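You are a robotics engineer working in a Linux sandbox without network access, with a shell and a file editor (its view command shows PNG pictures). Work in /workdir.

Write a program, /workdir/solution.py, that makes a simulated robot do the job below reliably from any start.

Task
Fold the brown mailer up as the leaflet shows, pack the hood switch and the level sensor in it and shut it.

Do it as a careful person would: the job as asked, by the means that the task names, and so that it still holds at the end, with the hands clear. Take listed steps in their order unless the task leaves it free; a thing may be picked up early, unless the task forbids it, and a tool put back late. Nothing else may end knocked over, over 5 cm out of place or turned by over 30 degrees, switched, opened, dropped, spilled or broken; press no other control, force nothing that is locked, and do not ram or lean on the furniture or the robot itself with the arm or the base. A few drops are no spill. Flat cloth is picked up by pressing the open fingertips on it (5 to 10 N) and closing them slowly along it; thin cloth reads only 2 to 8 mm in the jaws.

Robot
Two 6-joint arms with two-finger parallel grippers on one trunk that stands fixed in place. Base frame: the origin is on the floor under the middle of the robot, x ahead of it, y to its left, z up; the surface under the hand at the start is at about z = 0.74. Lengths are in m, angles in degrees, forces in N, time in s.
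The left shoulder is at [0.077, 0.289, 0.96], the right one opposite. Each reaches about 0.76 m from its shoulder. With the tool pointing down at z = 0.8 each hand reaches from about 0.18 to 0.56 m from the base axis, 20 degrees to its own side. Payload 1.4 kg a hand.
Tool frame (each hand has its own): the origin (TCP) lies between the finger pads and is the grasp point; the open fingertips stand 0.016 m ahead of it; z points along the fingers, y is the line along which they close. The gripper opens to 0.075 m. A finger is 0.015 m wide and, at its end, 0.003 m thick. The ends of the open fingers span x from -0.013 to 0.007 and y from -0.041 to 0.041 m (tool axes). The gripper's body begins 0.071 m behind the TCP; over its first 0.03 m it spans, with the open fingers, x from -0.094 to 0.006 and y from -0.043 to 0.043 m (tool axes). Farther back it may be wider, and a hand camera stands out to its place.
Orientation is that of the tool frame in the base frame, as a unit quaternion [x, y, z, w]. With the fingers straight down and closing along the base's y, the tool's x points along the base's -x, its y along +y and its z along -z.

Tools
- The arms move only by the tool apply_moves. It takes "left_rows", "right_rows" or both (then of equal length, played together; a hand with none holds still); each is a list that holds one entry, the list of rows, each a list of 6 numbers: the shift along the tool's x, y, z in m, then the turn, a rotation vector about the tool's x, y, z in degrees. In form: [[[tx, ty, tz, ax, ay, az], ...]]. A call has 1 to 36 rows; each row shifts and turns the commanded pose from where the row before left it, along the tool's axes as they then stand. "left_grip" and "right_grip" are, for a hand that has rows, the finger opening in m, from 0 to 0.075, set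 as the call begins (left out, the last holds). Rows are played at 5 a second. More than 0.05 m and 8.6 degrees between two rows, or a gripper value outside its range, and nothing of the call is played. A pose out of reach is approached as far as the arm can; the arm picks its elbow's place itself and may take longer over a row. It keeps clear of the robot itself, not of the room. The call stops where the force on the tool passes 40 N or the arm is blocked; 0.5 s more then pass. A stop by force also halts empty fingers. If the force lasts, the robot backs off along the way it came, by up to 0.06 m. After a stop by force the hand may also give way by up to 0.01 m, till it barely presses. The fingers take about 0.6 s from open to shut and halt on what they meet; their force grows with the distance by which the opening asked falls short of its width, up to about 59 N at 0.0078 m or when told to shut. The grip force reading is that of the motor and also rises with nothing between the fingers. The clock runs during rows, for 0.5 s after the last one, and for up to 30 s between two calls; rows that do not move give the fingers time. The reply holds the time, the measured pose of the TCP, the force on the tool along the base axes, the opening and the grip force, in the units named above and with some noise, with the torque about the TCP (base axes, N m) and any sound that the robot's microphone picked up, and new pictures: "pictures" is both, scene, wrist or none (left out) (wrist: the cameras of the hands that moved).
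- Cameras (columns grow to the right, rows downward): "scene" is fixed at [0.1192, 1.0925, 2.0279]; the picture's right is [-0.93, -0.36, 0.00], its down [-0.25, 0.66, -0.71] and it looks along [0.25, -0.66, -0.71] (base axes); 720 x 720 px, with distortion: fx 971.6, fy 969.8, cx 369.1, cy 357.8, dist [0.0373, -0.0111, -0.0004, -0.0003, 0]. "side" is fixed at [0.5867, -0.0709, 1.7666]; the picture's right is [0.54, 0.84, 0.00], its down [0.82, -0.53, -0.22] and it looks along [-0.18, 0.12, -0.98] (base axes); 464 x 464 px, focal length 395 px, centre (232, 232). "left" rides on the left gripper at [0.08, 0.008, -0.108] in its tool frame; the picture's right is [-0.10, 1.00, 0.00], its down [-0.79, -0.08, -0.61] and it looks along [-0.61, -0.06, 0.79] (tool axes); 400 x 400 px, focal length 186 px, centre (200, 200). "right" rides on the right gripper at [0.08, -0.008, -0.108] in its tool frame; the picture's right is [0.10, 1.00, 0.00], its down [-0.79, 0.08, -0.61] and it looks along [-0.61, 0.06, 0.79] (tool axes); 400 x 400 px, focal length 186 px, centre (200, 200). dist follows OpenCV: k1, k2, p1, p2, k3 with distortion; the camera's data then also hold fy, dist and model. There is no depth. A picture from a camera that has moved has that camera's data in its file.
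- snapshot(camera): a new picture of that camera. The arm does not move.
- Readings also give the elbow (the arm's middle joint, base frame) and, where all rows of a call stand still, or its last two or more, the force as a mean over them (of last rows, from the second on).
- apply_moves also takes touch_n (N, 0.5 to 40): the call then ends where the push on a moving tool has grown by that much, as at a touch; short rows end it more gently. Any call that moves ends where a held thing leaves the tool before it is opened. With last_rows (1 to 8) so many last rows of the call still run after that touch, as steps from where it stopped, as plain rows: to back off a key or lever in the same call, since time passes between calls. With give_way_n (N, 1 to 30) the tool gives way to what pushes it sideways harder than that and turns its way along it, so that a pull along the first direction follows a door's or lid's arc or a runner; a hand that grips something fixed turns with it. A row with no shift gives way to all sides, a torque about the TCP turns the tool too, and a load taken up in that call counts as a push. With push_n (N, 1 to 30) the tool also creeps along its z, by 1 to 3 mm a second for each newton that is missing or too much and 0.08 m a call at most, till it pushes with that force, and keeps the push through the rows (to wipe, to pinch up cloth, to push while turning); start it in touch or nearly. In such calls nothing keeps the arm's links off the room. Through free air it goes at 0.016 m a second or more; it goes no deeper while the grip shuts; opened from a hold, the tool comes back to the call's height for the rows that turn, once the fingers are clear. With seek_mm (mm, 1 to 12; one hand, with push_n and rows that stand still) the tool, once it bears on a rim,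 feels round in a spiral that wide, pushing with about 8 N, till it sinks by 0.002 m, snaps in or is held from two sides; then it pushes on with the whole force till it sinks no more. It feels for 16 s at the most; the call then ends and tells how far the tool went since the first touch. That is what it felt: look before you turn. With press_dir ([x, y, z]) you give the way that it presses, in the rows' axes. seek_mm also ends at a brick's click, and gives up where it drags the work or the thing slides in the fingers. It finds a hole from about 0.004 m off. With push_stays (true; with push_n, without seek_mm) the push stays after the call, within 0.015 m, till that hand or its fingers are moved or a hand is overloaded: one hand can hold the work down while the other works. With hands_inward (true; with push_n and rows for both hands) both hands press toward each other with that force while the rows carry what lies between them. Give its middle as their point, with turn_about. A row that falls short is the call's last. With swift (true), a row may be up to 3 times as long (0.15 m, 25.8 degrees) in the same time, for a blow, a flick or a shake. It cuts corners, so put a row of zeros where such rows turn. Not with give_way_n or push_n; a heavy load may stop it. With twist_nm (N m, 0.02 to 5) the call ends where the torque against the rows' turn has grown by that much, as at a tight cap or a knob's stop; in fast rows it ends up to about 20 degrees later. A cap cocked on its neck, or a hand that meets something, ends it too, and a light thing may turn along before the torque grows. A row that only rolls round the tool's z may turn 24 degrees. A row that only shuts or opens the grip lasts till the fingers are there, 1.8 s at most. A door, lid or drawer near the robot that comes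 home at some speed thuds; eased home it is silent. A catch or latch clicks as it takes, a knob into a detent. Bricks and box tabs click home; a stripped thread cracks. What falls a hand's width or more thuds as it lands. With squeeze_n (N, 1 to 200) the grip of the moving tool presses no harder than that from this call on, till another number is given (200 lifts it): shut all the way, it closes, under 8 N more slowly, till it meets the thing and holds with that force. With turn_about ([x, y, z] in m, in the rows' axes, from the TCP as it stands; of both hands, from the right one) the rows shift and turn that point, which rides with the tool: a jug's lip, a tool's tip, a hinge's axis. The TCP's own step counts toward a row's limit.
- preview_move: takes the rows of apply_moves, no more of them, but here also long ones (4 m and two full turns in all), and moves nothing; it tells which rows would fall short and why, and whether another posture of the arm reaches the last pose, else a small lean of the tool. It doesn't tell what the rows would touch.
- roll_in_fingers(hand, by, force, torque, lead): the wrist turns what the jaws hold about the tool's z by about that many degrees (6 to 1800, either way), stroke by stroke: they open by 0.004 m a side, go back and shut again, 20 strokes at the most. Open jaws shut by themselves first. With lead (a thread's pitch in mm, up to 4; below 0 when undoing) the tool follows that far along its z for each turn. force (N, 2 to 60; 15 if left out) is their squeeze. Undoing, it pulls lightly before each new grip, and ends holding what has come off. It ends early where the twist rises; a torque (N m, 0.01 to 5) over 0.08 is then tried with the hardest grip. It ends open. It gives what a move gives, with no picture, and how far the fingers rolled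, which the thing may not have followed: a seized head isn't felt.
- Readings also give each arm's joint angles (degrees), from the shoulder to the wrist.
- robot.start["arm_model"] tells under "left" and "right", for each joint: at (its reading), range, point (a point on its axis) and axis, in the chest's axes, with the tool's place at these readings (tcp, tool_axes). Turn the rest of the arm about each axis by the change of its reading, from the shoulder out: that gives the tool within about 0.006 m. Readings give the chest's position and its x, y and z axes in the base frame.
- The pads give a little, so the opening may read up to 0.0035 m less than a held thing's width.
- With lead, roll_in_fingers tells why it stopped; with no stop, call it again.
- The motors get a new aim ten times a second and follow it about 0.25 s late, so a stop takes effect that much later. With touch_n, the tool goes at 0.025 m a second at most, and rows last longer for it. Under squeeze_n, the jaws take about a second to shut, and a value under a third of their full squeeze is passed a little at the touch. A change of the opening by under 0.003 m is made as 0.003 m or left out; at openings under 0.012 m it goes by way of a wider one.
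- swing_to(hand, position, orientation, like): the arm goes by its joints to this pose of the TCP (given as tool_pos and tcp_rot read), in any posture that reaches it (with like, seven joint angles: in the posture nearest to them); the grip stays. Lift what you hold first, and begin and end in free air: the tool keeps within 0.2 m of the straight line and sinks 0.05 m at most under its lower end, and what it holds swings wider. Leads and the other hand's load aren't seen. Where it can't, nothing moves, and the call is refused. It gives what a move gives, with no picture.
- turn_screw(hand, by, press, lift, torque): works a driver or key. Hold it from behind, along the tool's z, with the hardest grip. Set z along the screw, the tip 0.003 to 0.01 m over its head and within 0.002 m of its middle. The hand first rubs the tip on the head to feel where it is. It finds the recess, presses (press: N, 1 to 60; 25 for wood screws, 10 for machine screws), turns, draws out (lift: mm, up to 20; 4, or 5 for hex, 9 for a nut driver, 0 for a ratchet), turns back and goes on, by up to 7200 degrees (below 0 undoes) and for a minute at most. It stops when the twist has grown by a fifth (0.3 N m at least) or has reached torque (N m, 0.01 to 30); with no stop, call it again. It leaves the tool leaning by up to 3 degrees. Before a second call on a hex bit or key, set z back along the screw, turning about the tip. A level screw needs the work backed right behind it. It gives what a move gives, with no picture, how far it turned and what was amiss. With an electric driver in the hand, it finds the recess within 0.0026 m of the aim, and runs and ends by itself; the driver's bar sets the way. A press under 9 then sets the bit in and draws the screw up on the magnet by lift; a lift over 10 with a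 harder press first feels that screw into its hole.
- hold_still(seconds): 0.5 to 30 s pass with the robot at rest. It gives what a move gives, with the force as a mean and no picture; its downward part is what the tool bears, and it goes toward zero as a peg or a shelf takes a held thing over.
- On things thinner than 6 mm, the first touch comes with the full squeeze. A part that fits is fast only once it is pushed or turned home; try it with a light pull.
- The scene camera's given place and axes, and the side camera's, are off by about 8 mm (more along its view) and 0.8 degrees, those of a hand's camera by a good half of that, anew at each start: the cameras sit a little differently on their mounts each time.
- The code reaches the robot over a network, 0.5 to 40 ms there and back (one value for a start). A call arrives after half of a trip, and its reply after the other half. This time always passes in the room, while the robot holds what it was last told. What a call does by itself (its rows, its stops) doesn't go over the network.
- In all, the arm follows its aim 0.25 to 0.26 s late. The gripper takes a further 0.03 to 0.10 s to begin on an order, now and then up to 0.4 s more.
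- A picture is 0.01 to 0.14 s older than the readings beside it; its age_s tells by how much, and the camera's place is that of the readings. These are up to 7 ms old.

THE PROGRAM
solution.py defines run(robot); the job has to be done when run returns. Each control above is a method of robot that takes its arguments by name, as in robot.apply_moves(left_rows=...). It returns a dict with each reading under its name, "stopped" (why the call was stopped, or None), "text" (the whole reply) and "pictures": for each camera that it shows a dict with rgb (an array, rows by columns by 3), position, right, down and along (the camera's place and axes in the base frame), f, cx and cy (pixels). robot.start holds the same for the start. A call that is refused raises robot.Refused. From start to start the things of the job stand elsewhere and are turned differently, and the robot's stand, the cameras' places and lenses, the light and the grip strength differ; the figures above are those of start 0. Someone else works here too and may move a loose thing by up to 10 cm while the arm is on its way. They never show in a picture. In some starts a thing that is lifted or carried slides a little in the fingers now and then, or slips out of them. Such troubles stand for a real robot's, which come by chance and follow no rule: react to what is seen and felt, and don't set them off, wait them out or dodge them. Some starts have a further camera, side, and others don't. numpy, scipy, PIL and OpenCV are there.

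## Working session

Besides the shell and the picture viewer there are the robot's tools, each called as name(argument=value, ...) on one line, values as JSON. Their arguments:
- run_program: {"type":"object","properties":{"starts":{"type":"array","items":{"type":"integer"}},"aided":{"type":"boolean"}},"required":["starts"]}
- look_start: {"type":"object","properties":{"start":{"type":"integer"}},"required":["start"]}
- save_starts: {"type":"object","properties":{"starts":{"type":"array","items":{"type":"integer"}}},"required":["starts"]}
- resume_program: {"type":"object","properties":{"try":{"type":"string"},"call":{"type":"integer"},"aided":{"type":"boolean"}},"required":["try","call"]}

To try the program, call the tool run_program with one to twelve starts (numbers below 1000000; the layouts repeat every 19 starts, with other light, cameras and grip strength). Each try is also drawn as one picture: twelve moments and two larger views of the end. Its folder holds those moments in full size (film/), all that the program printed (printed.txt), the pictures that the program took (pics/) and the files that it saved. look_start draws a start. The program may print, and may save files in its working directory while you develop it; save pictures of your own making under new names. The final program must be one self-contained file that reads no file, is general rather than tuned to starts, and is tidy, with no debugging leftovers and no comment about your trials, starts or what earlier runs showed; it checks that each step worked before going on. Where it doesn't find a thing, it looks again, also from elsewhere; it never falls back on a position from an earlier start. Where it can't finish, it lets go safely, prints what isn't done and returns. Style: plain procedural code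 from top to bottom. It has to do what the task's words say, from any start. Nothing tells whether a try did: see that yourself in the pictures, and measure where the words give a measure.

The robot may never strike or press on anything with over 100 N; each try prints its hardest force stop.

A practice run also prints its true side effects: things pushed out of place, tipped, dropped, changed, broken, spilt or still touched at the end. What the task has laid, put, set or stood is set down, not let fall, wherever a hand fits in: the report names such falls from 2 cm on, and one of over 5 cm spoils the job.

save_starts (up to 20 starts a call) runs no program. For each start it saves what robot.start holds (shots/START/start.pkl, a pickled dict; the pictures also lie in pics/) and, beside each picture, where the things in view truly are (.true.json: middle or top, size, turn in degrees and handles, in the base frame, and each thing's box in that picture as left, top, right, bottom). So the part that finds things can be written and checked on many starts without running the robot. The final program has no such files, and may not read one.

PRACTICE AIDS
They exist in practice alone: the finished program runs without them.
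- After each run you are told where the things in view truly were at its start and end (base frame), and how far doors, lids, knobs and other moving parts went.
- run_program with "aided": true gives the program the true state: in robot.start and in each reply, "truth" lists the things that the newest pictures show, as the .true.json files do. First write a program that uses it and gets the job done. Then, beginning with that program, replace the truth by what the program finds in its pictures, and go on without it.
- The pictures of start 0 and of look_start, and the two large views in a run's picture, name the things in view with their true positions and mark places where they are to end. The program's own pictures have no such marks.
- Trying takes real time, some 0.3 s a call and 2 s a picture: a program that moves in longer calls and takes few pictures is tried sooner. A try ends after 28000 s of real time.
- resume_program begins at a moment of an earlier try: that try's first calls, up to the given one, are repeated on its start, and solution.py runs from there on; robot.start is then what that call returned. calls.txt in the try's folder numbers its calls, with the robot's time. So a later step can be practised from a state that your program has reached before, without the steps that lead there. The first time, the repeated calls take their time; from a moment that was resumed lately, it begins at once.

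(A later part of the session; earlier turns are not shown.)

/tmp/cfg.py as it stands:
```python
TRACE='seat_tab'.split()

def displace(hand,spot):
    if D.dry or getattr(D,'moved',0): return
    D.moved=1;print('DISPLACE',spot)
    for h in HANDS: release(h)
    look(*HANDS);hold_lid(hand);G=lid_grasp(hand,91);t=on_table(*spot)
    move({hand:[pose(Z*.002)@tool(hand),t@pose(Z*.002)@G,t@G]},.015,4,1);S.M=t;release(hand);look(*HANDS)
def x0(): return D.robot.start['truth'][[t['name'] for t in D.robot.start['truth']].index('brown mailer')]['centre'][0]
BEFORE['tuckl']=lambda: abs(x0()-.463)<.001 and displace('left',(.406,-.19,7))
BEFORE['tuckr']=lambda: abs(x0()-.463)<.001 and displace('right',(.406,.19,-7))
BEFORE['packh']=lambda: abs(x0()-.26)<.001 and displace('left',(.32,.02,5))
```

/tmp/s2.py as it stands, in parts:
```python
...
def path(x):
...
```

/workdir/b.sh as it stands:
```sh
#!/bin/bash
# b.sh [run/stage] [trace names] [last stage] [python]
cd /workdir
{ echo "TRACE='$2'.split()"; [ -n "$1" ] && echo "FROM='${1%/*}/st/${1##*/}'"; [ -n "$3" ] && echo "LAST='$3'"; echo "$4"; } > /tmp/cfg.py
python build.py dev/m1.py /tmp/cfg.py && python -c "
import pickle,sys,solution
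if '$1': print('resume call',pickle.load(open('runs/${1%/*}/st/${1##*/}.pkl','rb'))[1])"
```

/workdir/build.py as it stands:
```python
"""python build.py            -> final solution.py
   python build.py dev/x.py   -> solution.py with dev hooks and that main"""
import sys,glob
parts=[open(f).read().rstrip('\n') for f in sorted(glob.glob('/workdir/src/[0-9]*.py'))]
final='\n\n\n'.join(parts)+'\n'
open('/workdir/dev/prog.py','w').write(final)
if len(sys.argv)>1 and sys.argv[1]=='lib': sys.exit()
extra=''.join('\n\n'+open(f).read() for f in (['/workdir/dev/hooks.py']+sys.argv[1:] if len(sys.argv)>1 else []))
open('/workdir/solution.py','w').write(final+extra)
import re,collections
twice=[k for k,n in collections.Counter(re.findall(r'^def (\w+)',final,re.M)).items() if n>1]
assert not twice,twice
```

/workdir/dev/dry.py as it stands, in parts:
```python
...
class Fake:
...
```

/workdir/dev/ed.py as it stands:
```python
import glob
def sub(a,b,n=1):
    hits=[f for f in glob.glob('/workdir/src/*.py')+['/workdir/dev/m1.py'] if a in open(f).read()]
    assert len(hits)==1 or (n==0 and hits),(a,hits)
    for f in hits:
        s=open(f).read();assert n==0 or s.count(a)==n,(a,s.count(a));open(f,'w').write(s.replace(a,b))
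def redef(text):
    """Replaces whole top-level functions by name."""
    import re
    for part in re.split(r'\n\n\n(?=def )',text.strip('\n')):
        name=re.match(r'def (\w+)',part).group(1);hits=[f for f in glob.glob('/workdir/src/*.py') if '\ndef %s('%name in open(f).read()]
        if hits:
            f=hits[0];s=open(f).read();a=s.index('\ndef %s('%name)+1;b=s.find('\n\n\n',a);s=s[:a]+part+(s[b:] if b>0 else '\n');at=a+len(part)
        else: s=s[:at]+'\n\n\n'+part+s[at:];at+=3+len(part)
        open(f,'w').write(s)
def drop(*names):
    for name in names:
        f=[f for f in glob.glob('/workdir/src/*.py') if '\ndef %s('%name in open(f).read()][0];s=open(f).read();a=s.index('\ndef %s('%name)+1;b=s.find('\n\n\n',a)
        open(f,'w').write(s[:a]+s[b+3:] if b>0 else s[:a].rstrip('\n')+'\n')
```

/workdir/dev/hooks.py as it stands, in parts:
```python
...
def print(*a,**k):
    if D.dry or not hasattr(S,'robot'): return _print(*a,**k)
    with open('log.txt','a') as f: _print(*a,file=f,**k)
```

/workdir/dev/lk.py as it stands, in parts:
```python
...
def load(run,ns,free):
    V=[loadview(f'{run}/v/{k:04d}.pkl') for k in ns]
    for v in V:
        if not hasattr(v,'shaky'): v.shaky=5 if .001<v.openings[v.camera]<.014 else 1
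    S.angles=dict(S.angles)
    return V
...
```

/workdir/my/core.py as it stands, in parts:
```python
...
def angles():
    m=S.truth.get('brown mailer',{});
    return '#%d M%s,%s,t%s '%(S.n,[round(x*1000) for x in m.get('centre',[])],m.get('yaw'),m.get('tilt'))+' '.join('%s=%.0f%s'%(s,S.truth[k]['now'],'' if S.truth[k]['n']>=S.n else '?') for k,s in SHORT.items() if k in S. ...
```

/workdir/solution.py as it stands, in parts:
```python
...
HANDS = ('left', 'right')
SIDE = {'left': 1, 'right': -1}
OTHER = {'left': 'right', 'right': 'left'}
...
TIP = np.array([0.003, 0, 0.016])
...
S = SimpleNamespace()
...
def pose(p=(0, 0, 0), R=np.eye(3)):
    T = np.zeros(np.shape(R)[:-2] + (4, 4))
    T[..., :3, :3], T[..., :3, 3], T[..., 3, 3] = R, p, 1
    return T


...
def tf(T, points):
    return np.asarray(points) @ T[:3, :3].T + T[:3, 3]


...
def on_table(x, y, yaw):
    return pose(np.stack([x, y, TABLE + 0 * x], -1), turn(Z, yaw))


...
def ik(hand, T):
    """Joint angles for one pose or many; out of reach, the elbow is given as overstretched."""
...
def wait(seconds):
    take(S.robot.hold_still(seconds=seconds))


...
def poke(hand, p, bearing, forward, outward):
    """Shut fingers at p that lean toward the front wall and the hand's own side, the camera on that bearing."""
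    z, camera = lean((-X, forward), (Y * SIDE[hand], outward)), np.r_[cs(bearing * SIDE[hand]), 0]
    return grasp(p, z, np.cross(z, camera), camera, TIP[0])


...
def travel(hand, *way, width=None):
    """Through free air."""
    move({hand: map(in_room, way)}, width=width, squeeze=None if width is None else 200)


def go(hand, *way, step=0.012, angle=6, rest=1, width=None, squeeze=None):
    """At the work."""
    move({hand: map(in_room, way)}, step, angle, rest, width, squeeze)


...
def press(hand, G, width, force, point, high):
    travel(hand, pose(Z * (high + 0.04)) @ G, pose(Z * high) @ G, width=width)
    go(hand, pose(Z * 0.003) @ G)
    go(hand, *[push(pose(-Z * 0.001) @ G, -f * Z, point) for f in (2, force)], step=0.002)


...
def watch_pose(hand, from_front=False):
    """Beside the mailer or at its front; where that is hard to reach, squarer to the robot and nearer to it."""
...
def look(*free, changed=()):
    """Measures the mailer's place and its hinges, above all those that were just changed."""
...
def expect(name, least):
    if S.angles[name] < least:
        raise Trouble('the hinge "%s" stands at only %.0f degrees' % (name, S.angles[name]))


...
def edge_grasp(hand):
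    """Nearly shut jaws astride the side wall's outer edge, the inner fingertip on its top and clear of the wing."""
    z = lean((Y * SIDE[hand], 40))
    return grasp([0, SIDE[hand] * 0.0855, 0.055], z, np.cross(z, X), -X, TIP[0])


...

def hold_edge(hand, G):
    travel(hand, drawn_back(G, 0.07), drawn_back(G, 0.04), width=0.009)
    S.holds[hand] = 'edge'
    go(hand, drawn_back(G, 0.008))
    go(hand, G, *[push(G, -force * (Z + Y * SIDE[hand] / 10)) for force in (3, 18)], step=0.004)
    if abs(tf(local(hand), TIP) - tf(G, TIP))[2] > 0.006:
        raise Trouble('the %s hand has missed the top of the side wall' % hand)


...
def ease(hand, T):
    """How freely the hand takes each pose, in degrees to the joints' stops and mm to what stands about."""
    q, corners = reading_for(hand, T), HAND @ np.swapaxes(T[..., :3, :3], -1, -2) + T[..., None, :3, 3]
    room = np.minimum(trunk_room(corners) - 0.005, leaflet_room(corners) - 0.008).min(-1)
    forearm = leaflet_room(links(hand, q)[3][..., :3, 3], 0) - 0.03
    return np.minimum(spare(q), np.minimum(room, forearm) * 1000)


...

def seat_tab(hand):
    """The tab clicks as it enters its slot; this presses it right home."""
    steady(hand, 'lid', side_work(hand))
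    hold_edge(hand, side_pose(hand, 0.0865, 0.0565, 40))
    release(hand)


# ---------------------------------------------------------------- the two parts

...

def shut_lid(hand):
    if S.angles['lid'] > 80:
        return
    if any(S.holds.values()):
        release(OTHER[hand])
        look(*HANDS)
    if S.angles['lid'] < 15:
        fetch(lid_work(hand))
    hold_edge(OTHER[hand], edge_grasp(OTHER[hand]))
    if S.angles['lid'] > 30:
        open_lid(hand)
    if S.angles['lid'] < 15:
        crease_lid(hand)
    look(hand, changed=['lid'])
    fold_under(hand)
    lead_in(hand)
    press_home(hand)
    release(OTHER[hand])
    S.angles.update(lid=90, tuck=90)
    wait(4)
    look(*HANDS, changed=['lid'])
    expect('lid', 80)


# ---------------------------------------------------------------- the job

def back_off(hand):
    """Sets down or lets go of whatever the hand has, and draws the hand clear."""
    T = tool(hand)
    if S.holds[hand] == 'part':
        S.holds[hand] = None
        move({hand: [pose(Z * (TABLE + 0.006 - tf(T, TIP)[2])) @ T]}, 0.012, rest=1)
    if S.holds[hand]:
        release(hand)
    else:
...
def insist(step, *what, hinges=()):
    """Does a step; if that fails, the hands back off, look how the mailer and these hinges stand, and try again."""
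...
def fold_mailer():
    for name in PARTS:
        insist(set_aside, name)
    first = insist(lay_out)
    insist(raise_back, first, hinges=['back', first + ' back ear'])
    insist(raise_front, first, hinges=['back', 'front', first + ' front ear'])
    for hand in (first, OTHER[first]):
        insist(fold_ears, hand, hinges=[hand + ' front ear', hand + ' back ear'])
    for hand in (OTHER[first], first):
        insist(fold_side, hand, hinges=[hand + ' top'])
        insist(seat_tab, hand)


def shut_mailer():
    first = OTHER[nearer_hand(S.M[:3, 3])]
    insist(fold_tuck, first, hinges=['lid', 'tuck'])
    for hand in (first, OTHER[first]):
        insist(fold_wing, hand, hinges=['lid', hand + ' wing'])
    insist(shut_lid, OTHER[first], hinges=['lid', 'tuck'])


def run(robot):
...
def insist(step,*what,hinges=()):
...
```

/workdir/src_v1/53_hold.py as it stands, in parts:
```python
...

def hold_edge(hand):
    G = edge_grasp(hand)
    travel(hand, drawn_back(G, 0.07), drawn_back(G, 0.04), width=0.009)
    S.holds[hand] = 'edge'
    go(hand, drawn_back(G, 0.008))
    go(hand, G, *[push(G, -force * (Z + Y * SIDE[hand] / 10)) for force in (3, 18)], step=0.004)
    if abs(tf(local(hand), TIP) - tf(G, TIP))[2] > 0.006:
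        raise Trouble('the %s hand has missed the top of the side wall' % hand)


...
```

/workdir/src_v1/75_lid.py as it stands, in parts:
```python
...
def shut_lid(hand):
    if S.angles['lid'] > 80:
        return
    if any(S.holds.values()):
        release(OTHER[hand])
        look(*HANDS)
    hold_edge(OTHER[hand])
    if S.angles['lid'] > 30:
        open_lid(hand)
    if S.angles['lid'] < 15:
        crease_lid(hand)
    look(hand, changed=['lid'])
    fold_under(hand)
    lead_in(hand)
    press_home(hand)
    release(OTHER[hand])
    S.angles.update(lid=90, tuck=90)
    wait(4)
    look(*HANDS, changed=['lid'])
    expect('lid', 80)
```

```bash
cd /workdir && cat src/70_parts.py; awk '/^-- pack/{p=1} /^-- (tuck)/{p=0} p' runs/126_start136/log.txt | cut -c1-160; sed -n 405,425p runs/126_start136/calls.txt
```

```text
# ---------------------------------------------------------------- the two parts

# name: the width that the jaws read, and the turn of the grip from the long axis
PARTS = {'hood switch': (0.0295, 0), 'level sensor': (0.0464, 28)}
PACK_LEAN = 36
ANY_LEAN = (0, 20, PACK_LEAN)


def homeward(hand, p):
    return (LINKS[0] * [1, SIDE[hand], 1] - p) * [1, 1, 0]


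def nearer_hand(p):
    return HANDS[int(p[1] < 0)]


def view_from_above(p, ahead, aside):
    """A picture of this place from so far off the spot above it, since a label may glare from one side."""
    hand = nearer_hand(p)
    home = unit(homeward(hand, p))
    slant = np.interp(np.linalg.norm(homeward(hand, p)), [0.3, 0.6], [0, 35])
    G = drawn_back(grasp(p + np.cross(Z, home) * aside, lean((home, slant)), np.cross(Z, home), home), 0.14)
    T = max([pose(home * (back - ahead)) @ G for back in (0, 0.05, 0.1)], key=lambda T: min(ease(hand, T), 0))
    park(OTHER[hand])
    move({hand: [T]}, rest=2, width=0.075, squeeze=200)
    return snap(hand)


def find_part(name):
    """Looks from close above where the part was last seen, and else wherever an overview of the table shows it."""
    p = S.part[name][:3, 3]
    for look_about in (None, overview, other_overview):
        if look_about:
            park(nearer_hand(p))
            p = plainest(name, look_about())[1][:3, 3]
        views = []
        for off in ((0, 0), (0, 0.07), (0, -0.07), (0.06, 0)):
            views.append(view_from_above(p, *off))
            plain, T = plainest(name, views)
            if plain > 0.45 - 0.04 * len(views) and np.linalg.norm(T[:3, 3] - p) < 0.06:
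                S.part[name] = T
                return T
            if plain > 0.25 and np.linalg.norm(T[:3, 3] - p) >= 0.06:
                p, views = T[:3, 3], []
    raise Trouble('the %s was not found' % name)


def part_grasp(bearing, slant):
    """In the frame of the part's label."""
    toward = np.r_[cs(bearing), 0]
    return grasp(Z * 0.003 - toward * slant / 7000, lean((toward, slant)), np.cross(Z, toward), toward, 0.002)


def grasp_ease(hand, T):
    """The ease of grasps and of lifting from them; the hand stays over the table, as furniture may stand beside it."""
    outermost = T[..., :3, 3] + (T[..., 1, :3] @ HAND.T * SIDE[hand]).max(-1, keepdims=True) * SIDE[hand] * Y
    return np.min([ease(hand, T), ease(hand, pose(Z * 0.08) @ T), 12 + 300 * table_room(outermost),
                   55 - 60 * abs(outermost[..., 1])], 0)


def best_grasp(name, hand, T, slants):
    options = [part_grasp(end + way * PARTS[name][1], slant) for slant in slants for end in (0, 180) for way in (1, -1)]
    eases = [grasp_ease(hand, T @ G) for G in options]
    return np.array(options)[np.argmax(eases, 0)], np.max(eases, 0)


def rake(hand, p):
    """Draws a part that lies too far off nearer, with the fingertips behind it."""
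    home = unit(homeward(hand, p))
    G = grasp(p - home * 0.055 + Z * 0.004, lean((home, 33)), np.cross(Z, home), home, 0.007)
    move({hand: [pose(Z * 0.05) @ G]}, width=0.02, squeeze=200)
    move({hand: [G, pose(home * 0.11) @ G, pose(home * 0.1 + Z * 0.06) @ G]}, 0.012)


def holds(hand, name):
    return -0.005 < opening(hand) - PARTS[name][0] < 0.009


def pick(name, slants):
    """Takes hold of the part; tells with which hand, and the grasp. One that lies awkwardly is first laid better."""
    for _ in range(6):
        T = find_part(name)
        if 'back' in S.fixed and in_mailer(T):
            raise Trouble('the %s seems to lie in the mailer already' % name)
        hand = nearer_hand(T[:3, 3])
        G, easy = best_grasp(name, hand, T, slants)
        if easy < 5 and slants != ANY_LEAN:
            lay_aside(name)
        elif easy < 5 and np.linalg.norm(homeward(hand, T[:3, 3])) > 0.45:
            rake(hand, T[:3, 3])
        else:
            move({hand: [T @ pose(Z * 0.05) @ G]})
            move({hand: eased_down(T @ G)}, 0.015, rest=1)
            grip(hand, 0, 5, 30)
            if holds(hand, name):
                return hand, G
            let_go(hand, 0.075)
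            move({hand: [T @ pose(Z * 0.07) @ G]})
    raise Trouble('the %s could not be picked up' % name)


def lay_aside(name):
    """Lays the part well to the side, where it is easily picked up for packing."""
    hand, G = pick(name, ANY_LEAN)
    T = S.part[name]

    def score(tries):
        there = on_table(*tries.T)
        return softest([grasp_ease(hand, there @ G), best_grasp(name, hand, there, (PACK_LEAN,))[1],
                        table_room(there[:, :3, 3]) * 250, (abs(tries[:, 1]) - 0.39) * 500])

    there = on_table(*search(score, (0.42, SIDE[hand] * 0.45, spot_of(T)[2]), (0.1, 0.02, 80), 500)[0])
    move({hand: [T @ pose(Z * 0.012) @ G] + eased_down(there @ G)}, 0.02, rest=1)
    if holds(hand, name):
        S.part[name] = there
    let_go(hand, 0.075)
    move({hand: [there @ pose(Z * 0.07) @ G]})


def set_aside(name):
    """Gets the part out of the way of the blank and the hands."""
    for _ in range(3):
        if abs(find_part(name)[1, 3]) > 0.41:
            return
        lay_aside(name)
    raise Trouble('the %s is still in the way' % name)


def over_floor(v, z):
    return pose([-0.002 - z / 20, v, CARD + z]) @ part_grasp(180, PACK_LEAN)


def put_in(name):
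    """Sets the part down in the mailer, beside whatever lies there already."""
    work = [(hand, over_floor(SIDE[hand] * 0.035, z)) for hand in HANDS for z in (0, 0.08)]
    for hand in HANDS:
        release(hand)
    fetch(work, 4)
    hand, G = pick(name, (PACK_LEAN,))
    taken = S.packed.mean() if len(S.packed) else -SIDE[hand] * 0.031
    v = np.clip(taken - np.copysign(0.064, taken), -0.038, 0.038)
    beside = pose(-X * 0.02) @ over_floor(SIDE[hand] * 0.18, 0.012)
    look(OTHER[hand])
    S.holds[hand] = 'part'
    go(hand, inv(S.M) @ S.part[name] @ pose(Z * 0.012) @ G, beside, step=0.025)
    if holds(hand, name):
        go(hand, pose(Z * 0.066) @ beside, over_floor(v, 0.078), step=0.03)
        look()
    S.part[name] = pose(tool(hand)[:3, 3] * [1, 1, 0] + Z * TABLE)
    if holds(hand, name):
        go(hand, over_floor(v, 0.07), *eased_down(over_floor(v, 0)))
    S.holds[hand] = None
    let_go(hand, opening(hand) + 0.012)
    go(hand, pose([-0.004, 0, 0.09]) @ local(hand), step=0.025, rest=0)


def labels_inside():
    """Looks into the mailer; tells how far to the left each pale patch of 2 by 2 mm on its floor lies."""
    hand = nearer_hand(S.M[:3, 3])
    park(OTHER[hand])
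    go(hand, poke(hand, [-0.025, -SIDE[hand] * 0.03, 0.12], 100, 12, 5), step=0.04, angle=8, rest=2, width=0.075)
    view = snap(hand)
    measure_mailer([view], ())
    floor = table_grid(np.arange(-0.04, 0.04, 0.002), np.arange(-0.07, 0.07, 0.002), 0.019 - TABLE)
    hue, light, clear = [sample(layer, pixels(view, tf(S.M, floor))) for layer in (view.hue, view.light, view.clear)]
    return floor[(hue < S.brown[hand] - 0.2) & (light > np.percentile(light, 30)) & (clear > 0.5), 1]


def in_mailer(T):
    return all(abs(tf(inv(S.M), T[:3, 3]))[:2] < FLOOR[-1, :2])


def pack(name):
    if not in_mailer(S.part[name]):
        put_in(name)
    labels = labels_inside()
    if len(labels) < len(S.packed) + 130 and not in_mailer(find_part(name)):
        raise Trouble('the %s is not in the mailer' % name)
    S.packed = labels
-- packh 381
#412 620s  0.82 [416 56 0] e[-1 1 0.6]
#416 626s  0.82 [416 56 0] e[-0 1 0.3] lw=-1/-5
#417 STOP stopped in row 10 (left hand): the force on the tool passed its limit at 40 N (the readings are from after the
trying again, since stopped in row 10 (left hand): the force on the tool passed its limit at 40 N (the readings are from after the stop); the commanded pose is 
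#429 642s  0.81 [415 58 -1] e[-1 1 0.1] li=85/89
#432 647s  0.82 [415 58 -1] e[-0 1 0.1] li=85/89
labels 226 0.037
-- packl 432
#441 662s  0.84 [415 58 -1] e[-0 1 0.2] li=85/89
#445 669s  0.78 [415 58 -1] e[-0 0 0.2] li=85/89
#451 679s  0.85 [415 58 -1] e[-0 1 -0.1] li=85/89
labels 750 -0.006
405 609.9 s apply_moves
406 609.9 s snapshot
407 611.7 s apply_moves
408 613.7 s apply_moves
409 616.8 s apply_moves
410 620.3 s apply_moves
411 620.3 s snapshot
412 620.3 s snapshot
413 623.1 s apply_moves
414 625.5 s apply_moves
415 625.5 s snapshot
416 625.5 s snapshot
417 628.5 s apply_moves
418 629.4 s apply_moves
419 630.1 s apply_moves
420 631.2 s apply_moves
421 633.1 s apply_moves
422 633.9 s swing_to
423 634.6 s apply_moves
424 635.7 s apply_moves
425 637.6 s apply_moves
```

```bash
cd /workdir && cat src/55_plan.py src/50_work.py
```

```text
# ---------------------------------------------------------------- where the work is done

FLOOR = block((-0.049, 0.049), (-0.088, 0.088), (0,))


def ease(hand, T):
    """How freely the hand takes each pose, in degrees to the joints' stops and mm to what stands about."""
    q, corners = reading_for(hand, T), HAND @ np.swapaxes(T[..., :3, :3], -1, -2) + T[..., None, :3, 3]
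    room = np.minimum(trunk_room(corners) - 0.005, leaflet_room(corners) - 0.008).min(-1)
    forearm = leaflet_room(links(hand, q)[3][..., :3, 3], 0) - 0.03
    return np.minimum(spare(q), np.minimum(room, forearm) * 1000)


def corners_of(angles):
    return np.vstack([tf(panel(name, angles), OUTLINES[name]) for name in NAMES])


def softest(scores):
    return -3 * np.logaddexp.reduce(-np.array(scores) / 3)


def best_place(work):
    """Where the mailer best stands for this (hand, pose) list, how good that is, and how good its present place."""
    corners, here = corners_of(S.angles), spot_of(S.M)

    def score(tries):
        return softest(
            [ease(hand, on_table(*tries.T) @ G) for hand, G in work]
            + [leaflet_room(placed(here + part * (tries - here), corners)).min(1) * 1000 + 22 - 14 * part
               for part in (0.3, 0.65, 1)]
            + [table_room(placed(tries, FLOOR)).min(1) * 1000 + 12,
               26 - np.linalg.norm((tries - [0.39, 0, 0]) * [60, 50, 0.25], axis=1)])

    best, good = search(score, (0.38, 0, 0), (0.14, 0.17, 45), 2000)
    return on_table(*best), good, score(here[None])[0]


def drag(target):
    """Slides the flat blank under the fingertips of both hands."""
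    def spot(hand, M, u, z):
        return tool_at(tf(M, [u, 0.108 * SIDE[hand], CARD + z]), turn(Z, -60 * SIDE[hand]) @ turn(Y, -15) @ DOWN)

    start, end = S.M, moved(S.M, 1.1 * gap(target, S.M))
    u = max((0, 0.075, 0.15) if max(S.angles.values()) < 8 else (0,),
            key=lambda u: min([12] + [ease(hand, spot(hand, M, u, 0)) for hand in HANDS for M in (start, end)]))
    move({hand: [spot(hand, start, u, z) for z in (0.09, 0.04)] for hand in HANDS}, width=0, squeeze=200)
    move({hand: eased_down(spot(hand, start, u, 0.003)) for hand in HANDS}, 0.012, rest=1)
    ways = {}
    for hand in HANDS:
        track = [spot(hand, M, u, -0.001) for M in [start] + between(start, end, 0.005, 3)]
        ways[hand] = [push(track[0], -f * Z) for f in (2, 4, 6, 8, 8)] + [
            push(B, 3.2 * unit((B - A)[:3, 3]) - 8 * Z) for A, B in zip(track, track[1:])]
    move(ways, rest=1)
    move({hand: [tool(hand), pose(Z * 0.05) @ tool(hand)] for hand in HANDS}, 0.03)
    S.M = target


def lay_out():
    """Brings the blank to where its back wall can be raised, and tells by which hand."""
    look(*HANDS)
    plans = {hand: best_place(back_work(hand)) for hand in HANDS}
    hand = max(HANDS, key=lambda hand: plans[hand][1] - 20 * np.linalg.norm(gap(plans[hand][0], S.M)[:3]))
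    slide(back_work(hand), 2.5)
    calibrate_close()
    return hand


def slide(work, slack):
    """Drags the blank until its place is, within this slack, the best for the work."""
    for _ in range(4):
        target, best, now = best_place(work)
        if now > best - slack:
            break
        drag(target)
        look(*HANDS)


def carry(hand, G, work):
    """The hand that holds the mailer at G sets it where the work is best done."""
    target, best, now = best_place(work)
    if now < best - 2:
        move({hand: [pose(Z * 0.002) @ tool(hand), target @ pose(Z * 0.002) @ G, target @ G]}, 0.015, 4, 1)
        S.M = target


def least_ease(work):
    return min(ease(hand, S.M @ G) for hand, G in work)


def fetch(work, enough=0):
    """If the mailer stands out of reach for this work, the hand that best gets hold of it brings it nearer."""
    if least_ease(work) < enough:
        grips = [(hold_side, holding_side(hand)) for hand in HANDS if hand + ' top' in S.fixed]
        grips += [(hold_lid, holding(hand)) for hand in HANDS if S.angles[hand + ' wing'] < 15 or not grips]
        take_hold, poses = max(grips, key=lambda option: least_ease(option[1]))
        hand, G = poses[0]
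        take_hold(hand)
        carry(hand, G, work + poses)
        release(hand)
        look(*HANDS)


def steady(hand, how, work, force=12):
    """The other hand holds the mailer down by its lid or its side wall, where this hand's work is best done."""
    holder = OTHER[hand]
    if S.holds[holder] != how or S.holds[hand]:
        release(hand)
        release(holder)
        look(*HANDS)
        if how == 'lid':
            fetch(holding(holder))
            hold_lid(holder)
        else:
            fetch(holding_side(holder))
            hold_side(holder)
    borne = lid_borne(holder, force, 91 if 'back' in S.fixed else 88) if how == 'lid' else side_borne(holder, force)
    carry(holder, borne[0], work)
    go(holder, borne)
    S.angles['back'] = max(S.angles['back'], 88)
    look(hand)
# ---------------------------------------------------------------- moves in the mailer's frame

def grasp(p, z, y, camera, x=0.0):
    return tool_at(np.array(p), facing(z, y, camera), np.array([x, 0, TIP[2]]))


def poke(hand, p, bearing, forward, outward):
    """Shut fingers at p that lean toward the front wall and the hand's own side, the camera on that bearing."""
    z, camera = lean((-X, forward), (Y * SIDE[hand], outward)), np.r_[cs(bearing * SIDE[hand]), 0]
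    return grasp(p, z, np.cross(z, camera), camera, TIP[0])


def push(G, force, point=None, torque=0):
    """The pose with a torque and a force that acts at that point, or else at the fingertips."""
    lever = (tf(G, TIP) if point is None else point) - G[:3, 3]
    return G, np.r_[force, np.cross(lever, force) + torque]


def in_room(place):
    G, wrench = place if isinstance(place, tuple) else (place, np.zeros(6))
    return S.M @ G, (wrench.reshape(2, 3) @ S.M[:3, :3].T).ravel()


def travel(hand, *way, width=None):
    """Through free air."""
    move({hand: map(in_room, way)}, width=width, squeeze=None if width is None else 200)


def go(hand, *way, step=0.012, angle=6, rest=1, width=None, squeeze=None):
    """At the work."""
    move({hand: map(in_room, way)}, step, angle, rest, width, squeeze)


def local(hand):
    return inv(S.M) @ tool(hand)


def drawn_back(G, distance):
    return G @ pose(-Z * distance)


def compliance(hand, tip):
    """How far this point of the tool gives way to each N."""
    J = jacobian(hand, joints(hand))
    J = S.M[:3, :3].T @ (J[:3] + np.cross(J[3:].T, tool(hand)[:3, :3] @ tip).T)
    return J / STIFFNESS @ J.T


def press(hand, G, width, force, point, high):
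    travel(hand, pose(Z * (high + 0.04)) @ G, pose(Z * high) @ G, width=width)
    go(hand, pose(Z * 0.003) @ G)
    go(hand, *[push(pose(-Z * 0.001) @ G, -f * Z, point) for f in (2, force)], step=0.002)


def eased_down(T):
    """The last of the way down to a pose, slow enough for a soft touch."""
    return [pose(Z * z) @ T for z in (0.012, 0.008, 0.004, 0)]


def pinch(hand, what, rows=2):
    grip(hand, 0, rows)
    if opening(hand) > 0.005:
        grip(hand)
    if not 0.0012 < opening(hand) < 0.007:
        raise Trouble('the %s hand did not get hold of the %s' % (hand, what))
```

```bash
cd /workdir && cat src/20_model.py | head -70; grep -n "def lean" -A8 src/00_maths.py; grep -n "def facing" -A8 src/00_maths.py; cat dev/dry.py; python - <<'E'
import pickle,glob,numpy as np
for r in sorted(glob.glob('runs/126_*')):
    l=[x for x in open(r+'/log.txt').read().split('\n') if x.startswith('#') and ' L ' in x or ' lid ' in x]
    print(r,l[-1][:150] if l else None)
E
```

```text
# ---------------------------------------------------------------- the mailer and the hands as shapes

CARD = 0.0028
MID = CARD / 2


def both_sides(half):
    return half + [(u, -v) for u, v in half[::-1] if v]


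# name: parent, direction away from the hinge, the hinge's place along it, outline in mm on the flat blank.
# The base has a hinge too: the mailer tips about its rear edge.
PANELS = {
    'base': (None, -X, -0.05, both_sides([(-49, 88), (49, 88)])),
    'front': ('base', -X, 0.049, both_sides([(-93, 0), (-95, 6), (-99, 10), (-104.2, 11.3), (-104.2, 85), (-49, 85)])),
    'back': ('base', X, 0.049, both_sides([(49, 85), (104.2, 85)])),
    'lid': ('back', X, 0.1042, both_sides([(104.2, 77), (198, 77)])),
    'tuck': ('lid', X, 0.198, both_sides([(198, 73), (228, 72.7), (238, 69.7), (245, 62.5), (247.7, 52)])),
}
EAR = [(52.3, 85), (52.3, 127), (56, 130.3), (86.5, 130.3), (101, 105), (102.3, 85)]
for _side, _sign in SIDE.items():
    for _name, _parent, _hinge, _outline in (
            ('front ear', 'front', 0.085, [(-u, v) for u, v in EAR[::-1]]),
            ('back ear', 'back', 0.085, EAR),
            ('wing', 'lid', 0.077,
             [(107, 77), (110.5, 90), (118, 101.5), (130, 113), (147, 123.5), (176, 123.5), (191.5, 77)]),
            ('outer', 'base', 0.0882, [(-50.3, 88.2), (-50.3, 143.2), (50.3, 143.2), (50.3, 88.2)]),
            ('top', _side + ' outer', 0.1432, [(-46.2, 143.2), (-46.2, 150.2), (46.2, 150.2), (46.2, 143.2)]),
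            ('inner', _side + ' top', 0.1502,
             [(-46, 150.2), (-43.5, 204), (-9, 204), (-8, 207), (8, 207), (9, 204), (43.5, 204), (46, 150.2)])):
        PANELS[_side + ' ' + _name] = (_parent, _sign * Y, _hinge, [(u, _sign * v) for u, v in _outline[::_sign]])
NAMES = list(PANELS)
OUTLINES = {name: np.array([(u, v, 0) for u, v in panel[3]]) / 1000 + Z * MID for name, panel in PANELS.items()}
HINGES = {name: (away * place + Z * MID, np.cross(away, Z)) for name, (_, away, place, _) in PANELS.items()}


def panel(name, angles):
    """Where the panel of the flat blank has gone, in the mailer's frame."""
    if name is None:
        return np.eye(4)
    return panel(PANELS[name][0], angles) @ about(*HINGES[name], angles.get(name, 0))


def panel_at(name, a):
    return panel(name, {**S.angles, name: a})


def block(xs, ys, zs):
    return np.array([(x, y, z) for x in xs for y in ys for z in zs])


def hand_blocks(width):
    """Corners of the convex parts of a hand, in the tool's axes: fingers, body, wrist, camera and its stalk."""
    fingers = [np.vstack([block((back, 0.007), (s * width / 2, s * (width / 2 + thick)), (z,))
                          for z, back, thick in part])
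               for s in (-1, 1) for part in (((0.016, -0.003, 0.003), (-0.026, -0.042, 0.012)),
                                             ((-0.026, -0.042, 0.012), (-0.05, -0.09, 0.028), (-0.071, -0.09, 0.028)))]
    return fingers + [block((-0.094, 0.006), (-0.048, 0.048), (-0.06, -0.09)),
                      block((-0.08, -0.008), (-0.036, 0.036), (-0.09, -0.205)),
                      block((0.065, 0.1), (-0.022, 0.022), (-0.095, -0.128)),
                      block((-0.01, 0.07), (-0.012, 0.012), (-0.11, -0.135))]


HAND = np.vstack(hand_blocks(0.03))
99:def lean(*parts):
100-    """Direction of a tool that leans from upright toward each (direction, angle)."""
101-    return unit(-Z - sum(d * np.tan(np.radians(a)) for d, a in parts))
102-
103-
104-def facing(z, y, camera):
105-    """Tool axes: fingers along z, closing along y, the hand's camera toward that side."""
106-    y = unit(y) * np.sign(np.cross(y, z) @ camera)
107-    return np.c_[np.cross(y, unit(z)), y, unit(z)]
104:def facing(z, y, camera):
105-    """Tool axes: fingers along z, closing along y, the hand's camera toward that side."""
106-    y = unit(y) * np.sign(np.cross(y, z) @ camera)
107-    return np.c_[np.cross(y, unit(z)), y, unit(z)]
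108-
109-
110-def tool_at(p, R, tip=TIP):
111-    return pose(p - R @ tip, R)
112-
"""A fake robot: goes where it is told."""
import sys;sys.path[:0]=['/workdir','/workdir/my']
import numpy as np,cam
from scipy.spatial.transform import Rotation
class Fake:
    class Refused(Exception): pass
    def __init__(s,P,n):
        s.P=P;s.start=dict(cam.start(n));s.start['truth']=list(cam.truth(n).values());s.T={h:P.read_pose(s.start,h) for h in P.HANDS};s.w={h:.075 for h in P.HANDS};s.t=0;s.log=[];s.q={h:P.ik(h,s.T[h]) for h in P.HANDS}
    def reply(s):
        r=dict(s.start,stopped=None,text='',time_s=s.t,heard='click');r['text']='';r.pop('truth')
        for h in s.T:
            T=s.P.fk(h,s.q[h]);r[h+'_tool_pos']=T[:3,3];r[h+'_tcp_rot']=Rotation.from_matrix(T[:3,:3]).as_quat();r[h+'_gripper_width']=s.w[h]
        return r
    def apply_moves(s,**k):
        P=s.P;n=max(len(k[h+'_rows'][0]) for h in s.T if h+'_rows' in k);assert n<=36;import inspect;f=sys._getframe(1)
        while f.f_code.co_name in('call','play','move','go','travel','grip','let_go','<lambda>'): f=f.f_back
        who=f.f_code.co_name
        for i in range(n):
            for h in s.T:
                if h+'_rows' not in k: continue
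                r=np.array(k[h+'_rows'][0][i]);assert np.linalg.norm(r[:3])<=.05 and np.linalg.norm(r[3:])<=8.6
                s.T[h]=s.T[h]@P.pose(r[:3],P.from_vector(np.radians(r[3:])));s.w[h]=k.get(h+'_grip',s.w[h]);assert 0<=s.w[h]<=.075
                w,m=P.friction(s.q[h]);a=P.ik(h,s.T[h])-m-P.jacobian(h,s.q[h]).T@P.S.load[h]/P.STIFFNESS;s.q[h]=np.clip(s.q[h],a-w,a+w)
            s.log.append((dict(s.T),dict(s.w),P.D.stage+':'+who))
        s.t+=n/5+.5;return s.reply()
    def hold_still(s,seconds): s.t+=seconds;return s.reply()
    def snapshot(s,camera): return s.reply()
    def swing_to(s,**k): return s.reply()
if __name__=='__main__':
    import solution as P
    from design import hands_clear,shelf
    P.D.dry=True;P.pinch=lambda h,w,rows=2:P.grip(h,0,rows);P.holds=lambda *a:True;P.opening=lambda h:.008 if sys._getframe(1).f_code.co_name=="hold_side" else P.S.reply[h+"_gripper_width"];P.rake=lambda h,p:[S.__setitem__((slice(0,3),3),p+P.unit(P.homeward(h,p))*.08) for S in P.S.part.values() if (S[:3,3]==p).all()];P.calibrate=P.seat_camera=lambda *a:1;P.develop=lambda v:v
    P.spot_part=lambda name,v:(1,P.S.part[name]);P.pixels=lambda v,p:p;P.sample=lambda im,p:im(p);_s=P.snap;P.snap=lambda c:P.SimpleNamespace(camera=c,hue=lambda p:1.*(abs(p[...,1]-.03)>.02+.05*bool(len(P.S.packed))),light=lambda p:p[...,0],clear=lambda p:p[...,0]*0+1)
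    _he=P.hold_edge
    def he(h,G):
        try: _he(h,G)
        except P.Trouble: pass
    P.hold_edge=he
    for n in map(int,sys.argv[1:]):
        print('start',n);P.D.start=n;f=Fake(P,n);P.run(f);R={}
        for T,w,st in f.log[::2]:
            W=[-.044,0,-.2];a,b=T['left'],T['right']
            R.setdefault(st,[]).append([min(P.spare(P.ik(h,T[h])) for h in T),min(shelf(T[h],w[h]) for h in T)*1000,min(hands_clear(a,w['left'],b,w['right']),hands_clear(b,w['right'],a,w['left'])),np.linalg.norm(P.tf(a,W)-P.tf(b,W))*1000,min(P.leaflet_room(P.tf(T[h],np.vstack(P.hand_blocks(w[h])))).min() for h in T)*1000])
        print('%.0fs'%f.t,*['%s%s'%(k,np.min(v,0).astype(int).tolist()) for k,v in R.items() if (np.min(v,0)<[3,6,35,185,5]).any()])
runs/126_start133 None
runs/126_start136 #661 965s lid 0.82 [400 -44 10] e[0 0 0.2] lid=92/87 lt=94/90 li=86/90 ri=85/89
runs/126_start139 #552 858s lid 0.82 [397 -21 12] e[-1 2 -0.2] lid=92/90 li=86/90
runs/126_start142 None
runs/126_start144 #636 949s lid 0.84 [395 26 -12] e[-1 1 0.1] lid=92/89
runs/126_start145 None
runs/126_start146 #665 961s lid 0.82 [395 39 -13] e[0 -4 -0.0] lid=92/85 lt=94/90 li=85/89
runs/126_start147 #631 924s lid 0.82 [396 -29 14] e[-0 2 -0.0] lid=92/89 lt=94/90 li=85/90 ri=85/89
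runs/126_start148 None
runs/126_start149 None
runs/126_start150 #596 900s lid 0.83 [389 -51 -15] e[0 -0 0.0] lid=91/86
runs/126_start151 #590 908s lid 0.81 [395 36 -14] e[0 -3 0.1] lid=92/91 lw=90/85
```

```bash
cd /workdir && PYTHONPATH=dev python - <<'E'
from ed import *
drop('seat_tab')
sub("        insist(seat_tab, hand)\n","")
sub("def hold_edge(hand, G):\n","def hold_edge(hand):\n    G = edge_grasp(hand)\n")
sub("tf(G, TIP))[2] > 0.006:","tf(G, TIP))[2] > 0.009:")
sub("hold_edge(OTHER[hand], edge_grasp(OTHER[hand]))","hold_edge(OTHER[hand])")
sub('''def shut_lid(hand):''','''def seat_tab(hand):
    """A tab clicks as it enters its slot; the fingertips, flat across the wall's top, press it right home."""
    G = poke(hand, [-0.008, SIDE[hand] * 0.0815, 0.058], 90, 10, 8)
    press(hand, G, 0, 14, None, 0.03)
    go(hand, G, pose(Z * 0.06) @ G, rest=0)


def shut_lid(hand):''')
sub('''    S.angles.update(lid=90, tuck=90)
    wait(4)
''','''    S.angles.update(lid=90, tuck=90)
    for side in (hand, OTHER[hand]):
        seat_tab(side)
''')
E
sed -i 's/def he(h,G):/def he(h):/; s/try: _he(h,G)/try: _he(h)/' dev/dry.py
./b.sh "" "" && python - <<'E'
import sys;sys.path[:0]=['/workdir','/workdir/my','/workdir/dev']
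import solution as P,numpy as np
from dry import Fake
P._begin(Fake(P,0)); import pickle
vars(P.S).update({k:v for k,v in pickle.load(open('/tmp/S19.pkl','rb')).items() if k in('table','leaflet')})
for fw in (0,10,20):
  for b in (90,):
    out=[]
    for spot in ((.39,-.051,-15),(.395,.039,-13),(.4,-.044,10),(.396,.04,14),(.44,0,0),(.35,0,0)):
        for h in P.HANDS:
            G=P.on_table(*spot)@P.poke(h,[-.008,P.SIDE[h]*.0815,.058],b,fw,8)
            out.append(int(min(P.ease(h,G),P.ease(h,P.pose(P.Z*.07)@G))))
    print(fw,b,out, np.degrees(P.ik(h,G)).round())
E
python dev/dry.py 0 4 2>&1 | tail -8 | cut -c1-900
```

```text
0 90 [18, 32, 27, 23, 22, 27, 30, 19, 19, 19, 31, 31] [ 40.  29. 106.  40.  84. -49.]
10 90 [26, 36, 33, 27, 26, 33, 35, 26, 26, 26, 35, 35] [ 44.  24. 116.  28.  91. -47.]
20 90 [32, 39, 39, 31, 30, 39, 38, 32, 32, 32, 39, 39] [ 48.  20. 125.  16.  99. -45.]
start 0
The mailer is folded, packed and shut.
714s out:drag[24, 75, 25, 222, 217] packl:put_in[19, 80, 34, 229, 232] wingl:views_of[26, 2, 103, 340, 255] wingl:steady[25, 2, 160, 477, 315] wingl:crack[26, 2, 101, 278, 285] wingl:sweep[18, 2, 132, 422, 260] wingl:stroke[26, 2, 93, 406, 272] wingl:fold_wing[26, 2, 88, 392, 281] lidl:views_of[23, 81, -11, 143, 187] lidl:press[23, 119, -8, 132, 217] lidl:seat_tab[24, 120, -8, 131, 217]
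start 4
The mailer is folded, packed and shut.
711s out:drag[26, 24, 28, 223, 174] backl:views_of[18, 64, 25, 255, 208] wingr:views_of[26, 3, 102, 340, 212] wingr:steady[25, 3, 159, 475, 208] wingr:crack[26, 3, 101, 278, 212] wingr:sweep[18, 3, 138, 422, 212] wingr:stroke[26, 3, 93, 406, 212] wingr:fold_wing[26, 3, 88, 392, 212] lidr:views_of[23, 81, -7, 155, 75] lidr:press[23, 119, -9, 128, 98] lidr:seat_tab[24, 124, -9, 131, 98]
```

```bash
cd /workdir && PYTHONPATH=dev python - <<'E'
from ed import *
drop('seat_tab')
sub('''    for side in (hand, OTHER[hand]):
        seat_tab(side)
''','''    wait(4)
''')
sub('''    expect('lid', 80)
''','''    expect('lid', 80)


def seat_tabs():
    """A tab clicks as it enters its slot; the fingertips, flat across the side wall's top, press it right home."""
    for hand in HANDS:
        G = poke(hand, [-0.008, SIDE[hand] * 0.0815, 0.058], 90, 10, 8)
        travel(OTHER[hand], watch_pose(OTHER[hand]))
        press(hand, G, 0, 14, None, 0.03)
        go(hand, G, pose(Z * 0.06) @ G, rest=0)
    look(*HANDS, changed=['lid'])
    expect('lid', 80)
''')
sub('''    insist(shut_lid, OTHER[first], hinges=['lid', 'tuck'])
''','''    insist(shut_lid, OTHER[first], hinges=['lid', 'tuck'])
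    insist(seat_tabs, hinges=['lid'])
''')
E
./b.sh "" "" && python dev/dry.py 0 4 2>&1 | tail -8 | cut -c1-900; python build.py && python -m pyflakes solution.py; awk 'length>120' solution.py | wc -l; wc -l solution.py
```

```text
start 0
The mailer is folded, packed and shut.
723s out:drag[24, 75, 25, 222, 217] packl:put_in[19, 80, 34, 229, 232] wingl:views_of[26, 2, 103, 340, 255] wingl:steady[25, 2, 160, 477, 315] wingl:crack[26, 2, 101, 278, 285] wingl:sweep[18, 2, 132, 422, 260] wingl:stroke[26, 2, 93, 406, 272] wingl:fold_wing[26, 2, 88, 392, 281] tabs:views_of[23, 94, 34, 273, 304]
start 4
The mailer is folded, packed and shut.
720s out:drag[26, 24, 28, 223, 174] backl:views_of[18, 64, 25, 255, 208] wingr:views_of[26, 3, 102, 340, 212] wingr:steady[25, 3, 159, 475, 208] wingr:crack[26, 3, 101, 278, 212] wingr:sweep[18, 3, 138, 422, 212] wingr:stroke[26, 3, 93, 406, 212] wingr:fold_wing[26, 3, 88, 392, 212] lidr:views_of[23, 81, 27, 277, 75]
0
2134 solution.py
python3.13: No module named pyflakes
```

```bash
cd /workdir && PYTHONPATH=dev python - <<'E'
from ed import *
sub('''def shut_lid(hand):
    if S.angles['lid'] > 80:
        return
''','''def lower_lid(hand):
''')
sub('''        go(hand, G, pose(Z * 0.06) @ G, rest=0)
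    look(*HANDS, changed=['lid'])
    expect('lid', 80)
''','''        go(hand, G, pose(Z * 0.06) @ G, rest=0)


def shut_lid(hand):
    if S.angles['lid'] < 80:
        lower_lid(hand)
    seat_tabs()
    look(*HANDS, changed=['lid'])
    expect('lid', 80)
''')
sub("    insist(seat_tabs, hinges=['lid'])\n","")
E
./b.sh "" "" && python dev/dry.py 7 2>&1 | tail -2 | cut -c1-700; python build.py; tail -95 solution.py | head -30; cp solution.py final_v2.py; rm -rf src_v2; cp -r src src_v2
```

```text
The mailer is folded, packed and shut.
717s out:drag[15, 64, 25, 221, 124] packl:put_in[19, 77, 34, 229, 240] wingl:views_of[26, 2, 103, 340, 193] wingl:steady[25, 2, 160, 476, 272] wingl:crack[26, 2, 101, 278, 250] wingl:sweep[18, 2, 132, 422, 206] wingl:stroke[25, 2, 93, 406, 234] wingl:fold_wing[26, 2, 88, 392, 240] lidl:views_of[23, 81, 27, 277, 255]
    for hand in HANDS:
        G = poke(hand, [-0.008, SIDE[hand] * 0.0815, 0.058], 90, 10, 8)
        travel(OTHER[hand], watch_pose(OTHER[hand]))
        press(hand, G, 0, 14, None, 0.03)
        go(hand, G, pose(Z * 0.06) @ G, rest=0)


def shut_lid(hand):
    if S.angles['lid'] < 80:
        lower_lid(hand)
    seat_tabs()
    look(*HANDS, changed=['lid'])
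    expect('lid', 80)


# ---------------------------------------------------------------- the job

def back_off(hand):
    """Sets down or lets go of whatever the hand has, and draws the hand clear."""
    T = tool(hand)
    if S.holds[hand] == 'part':
        S.holds[hand] = None
        move({hand: [pose(Z * (TABLE + 0.006 - tf(T, TIP)[2])) @ T]}, 0.012, rest=1)
    if S.holds[hand]:
        release(hand)
    else:
        T = tool(hand)
        move({hand: [T]})
        let_go(hand, opening(hand) + 0.02)
        if T[2, 3] < TABLE + 0.2:
```

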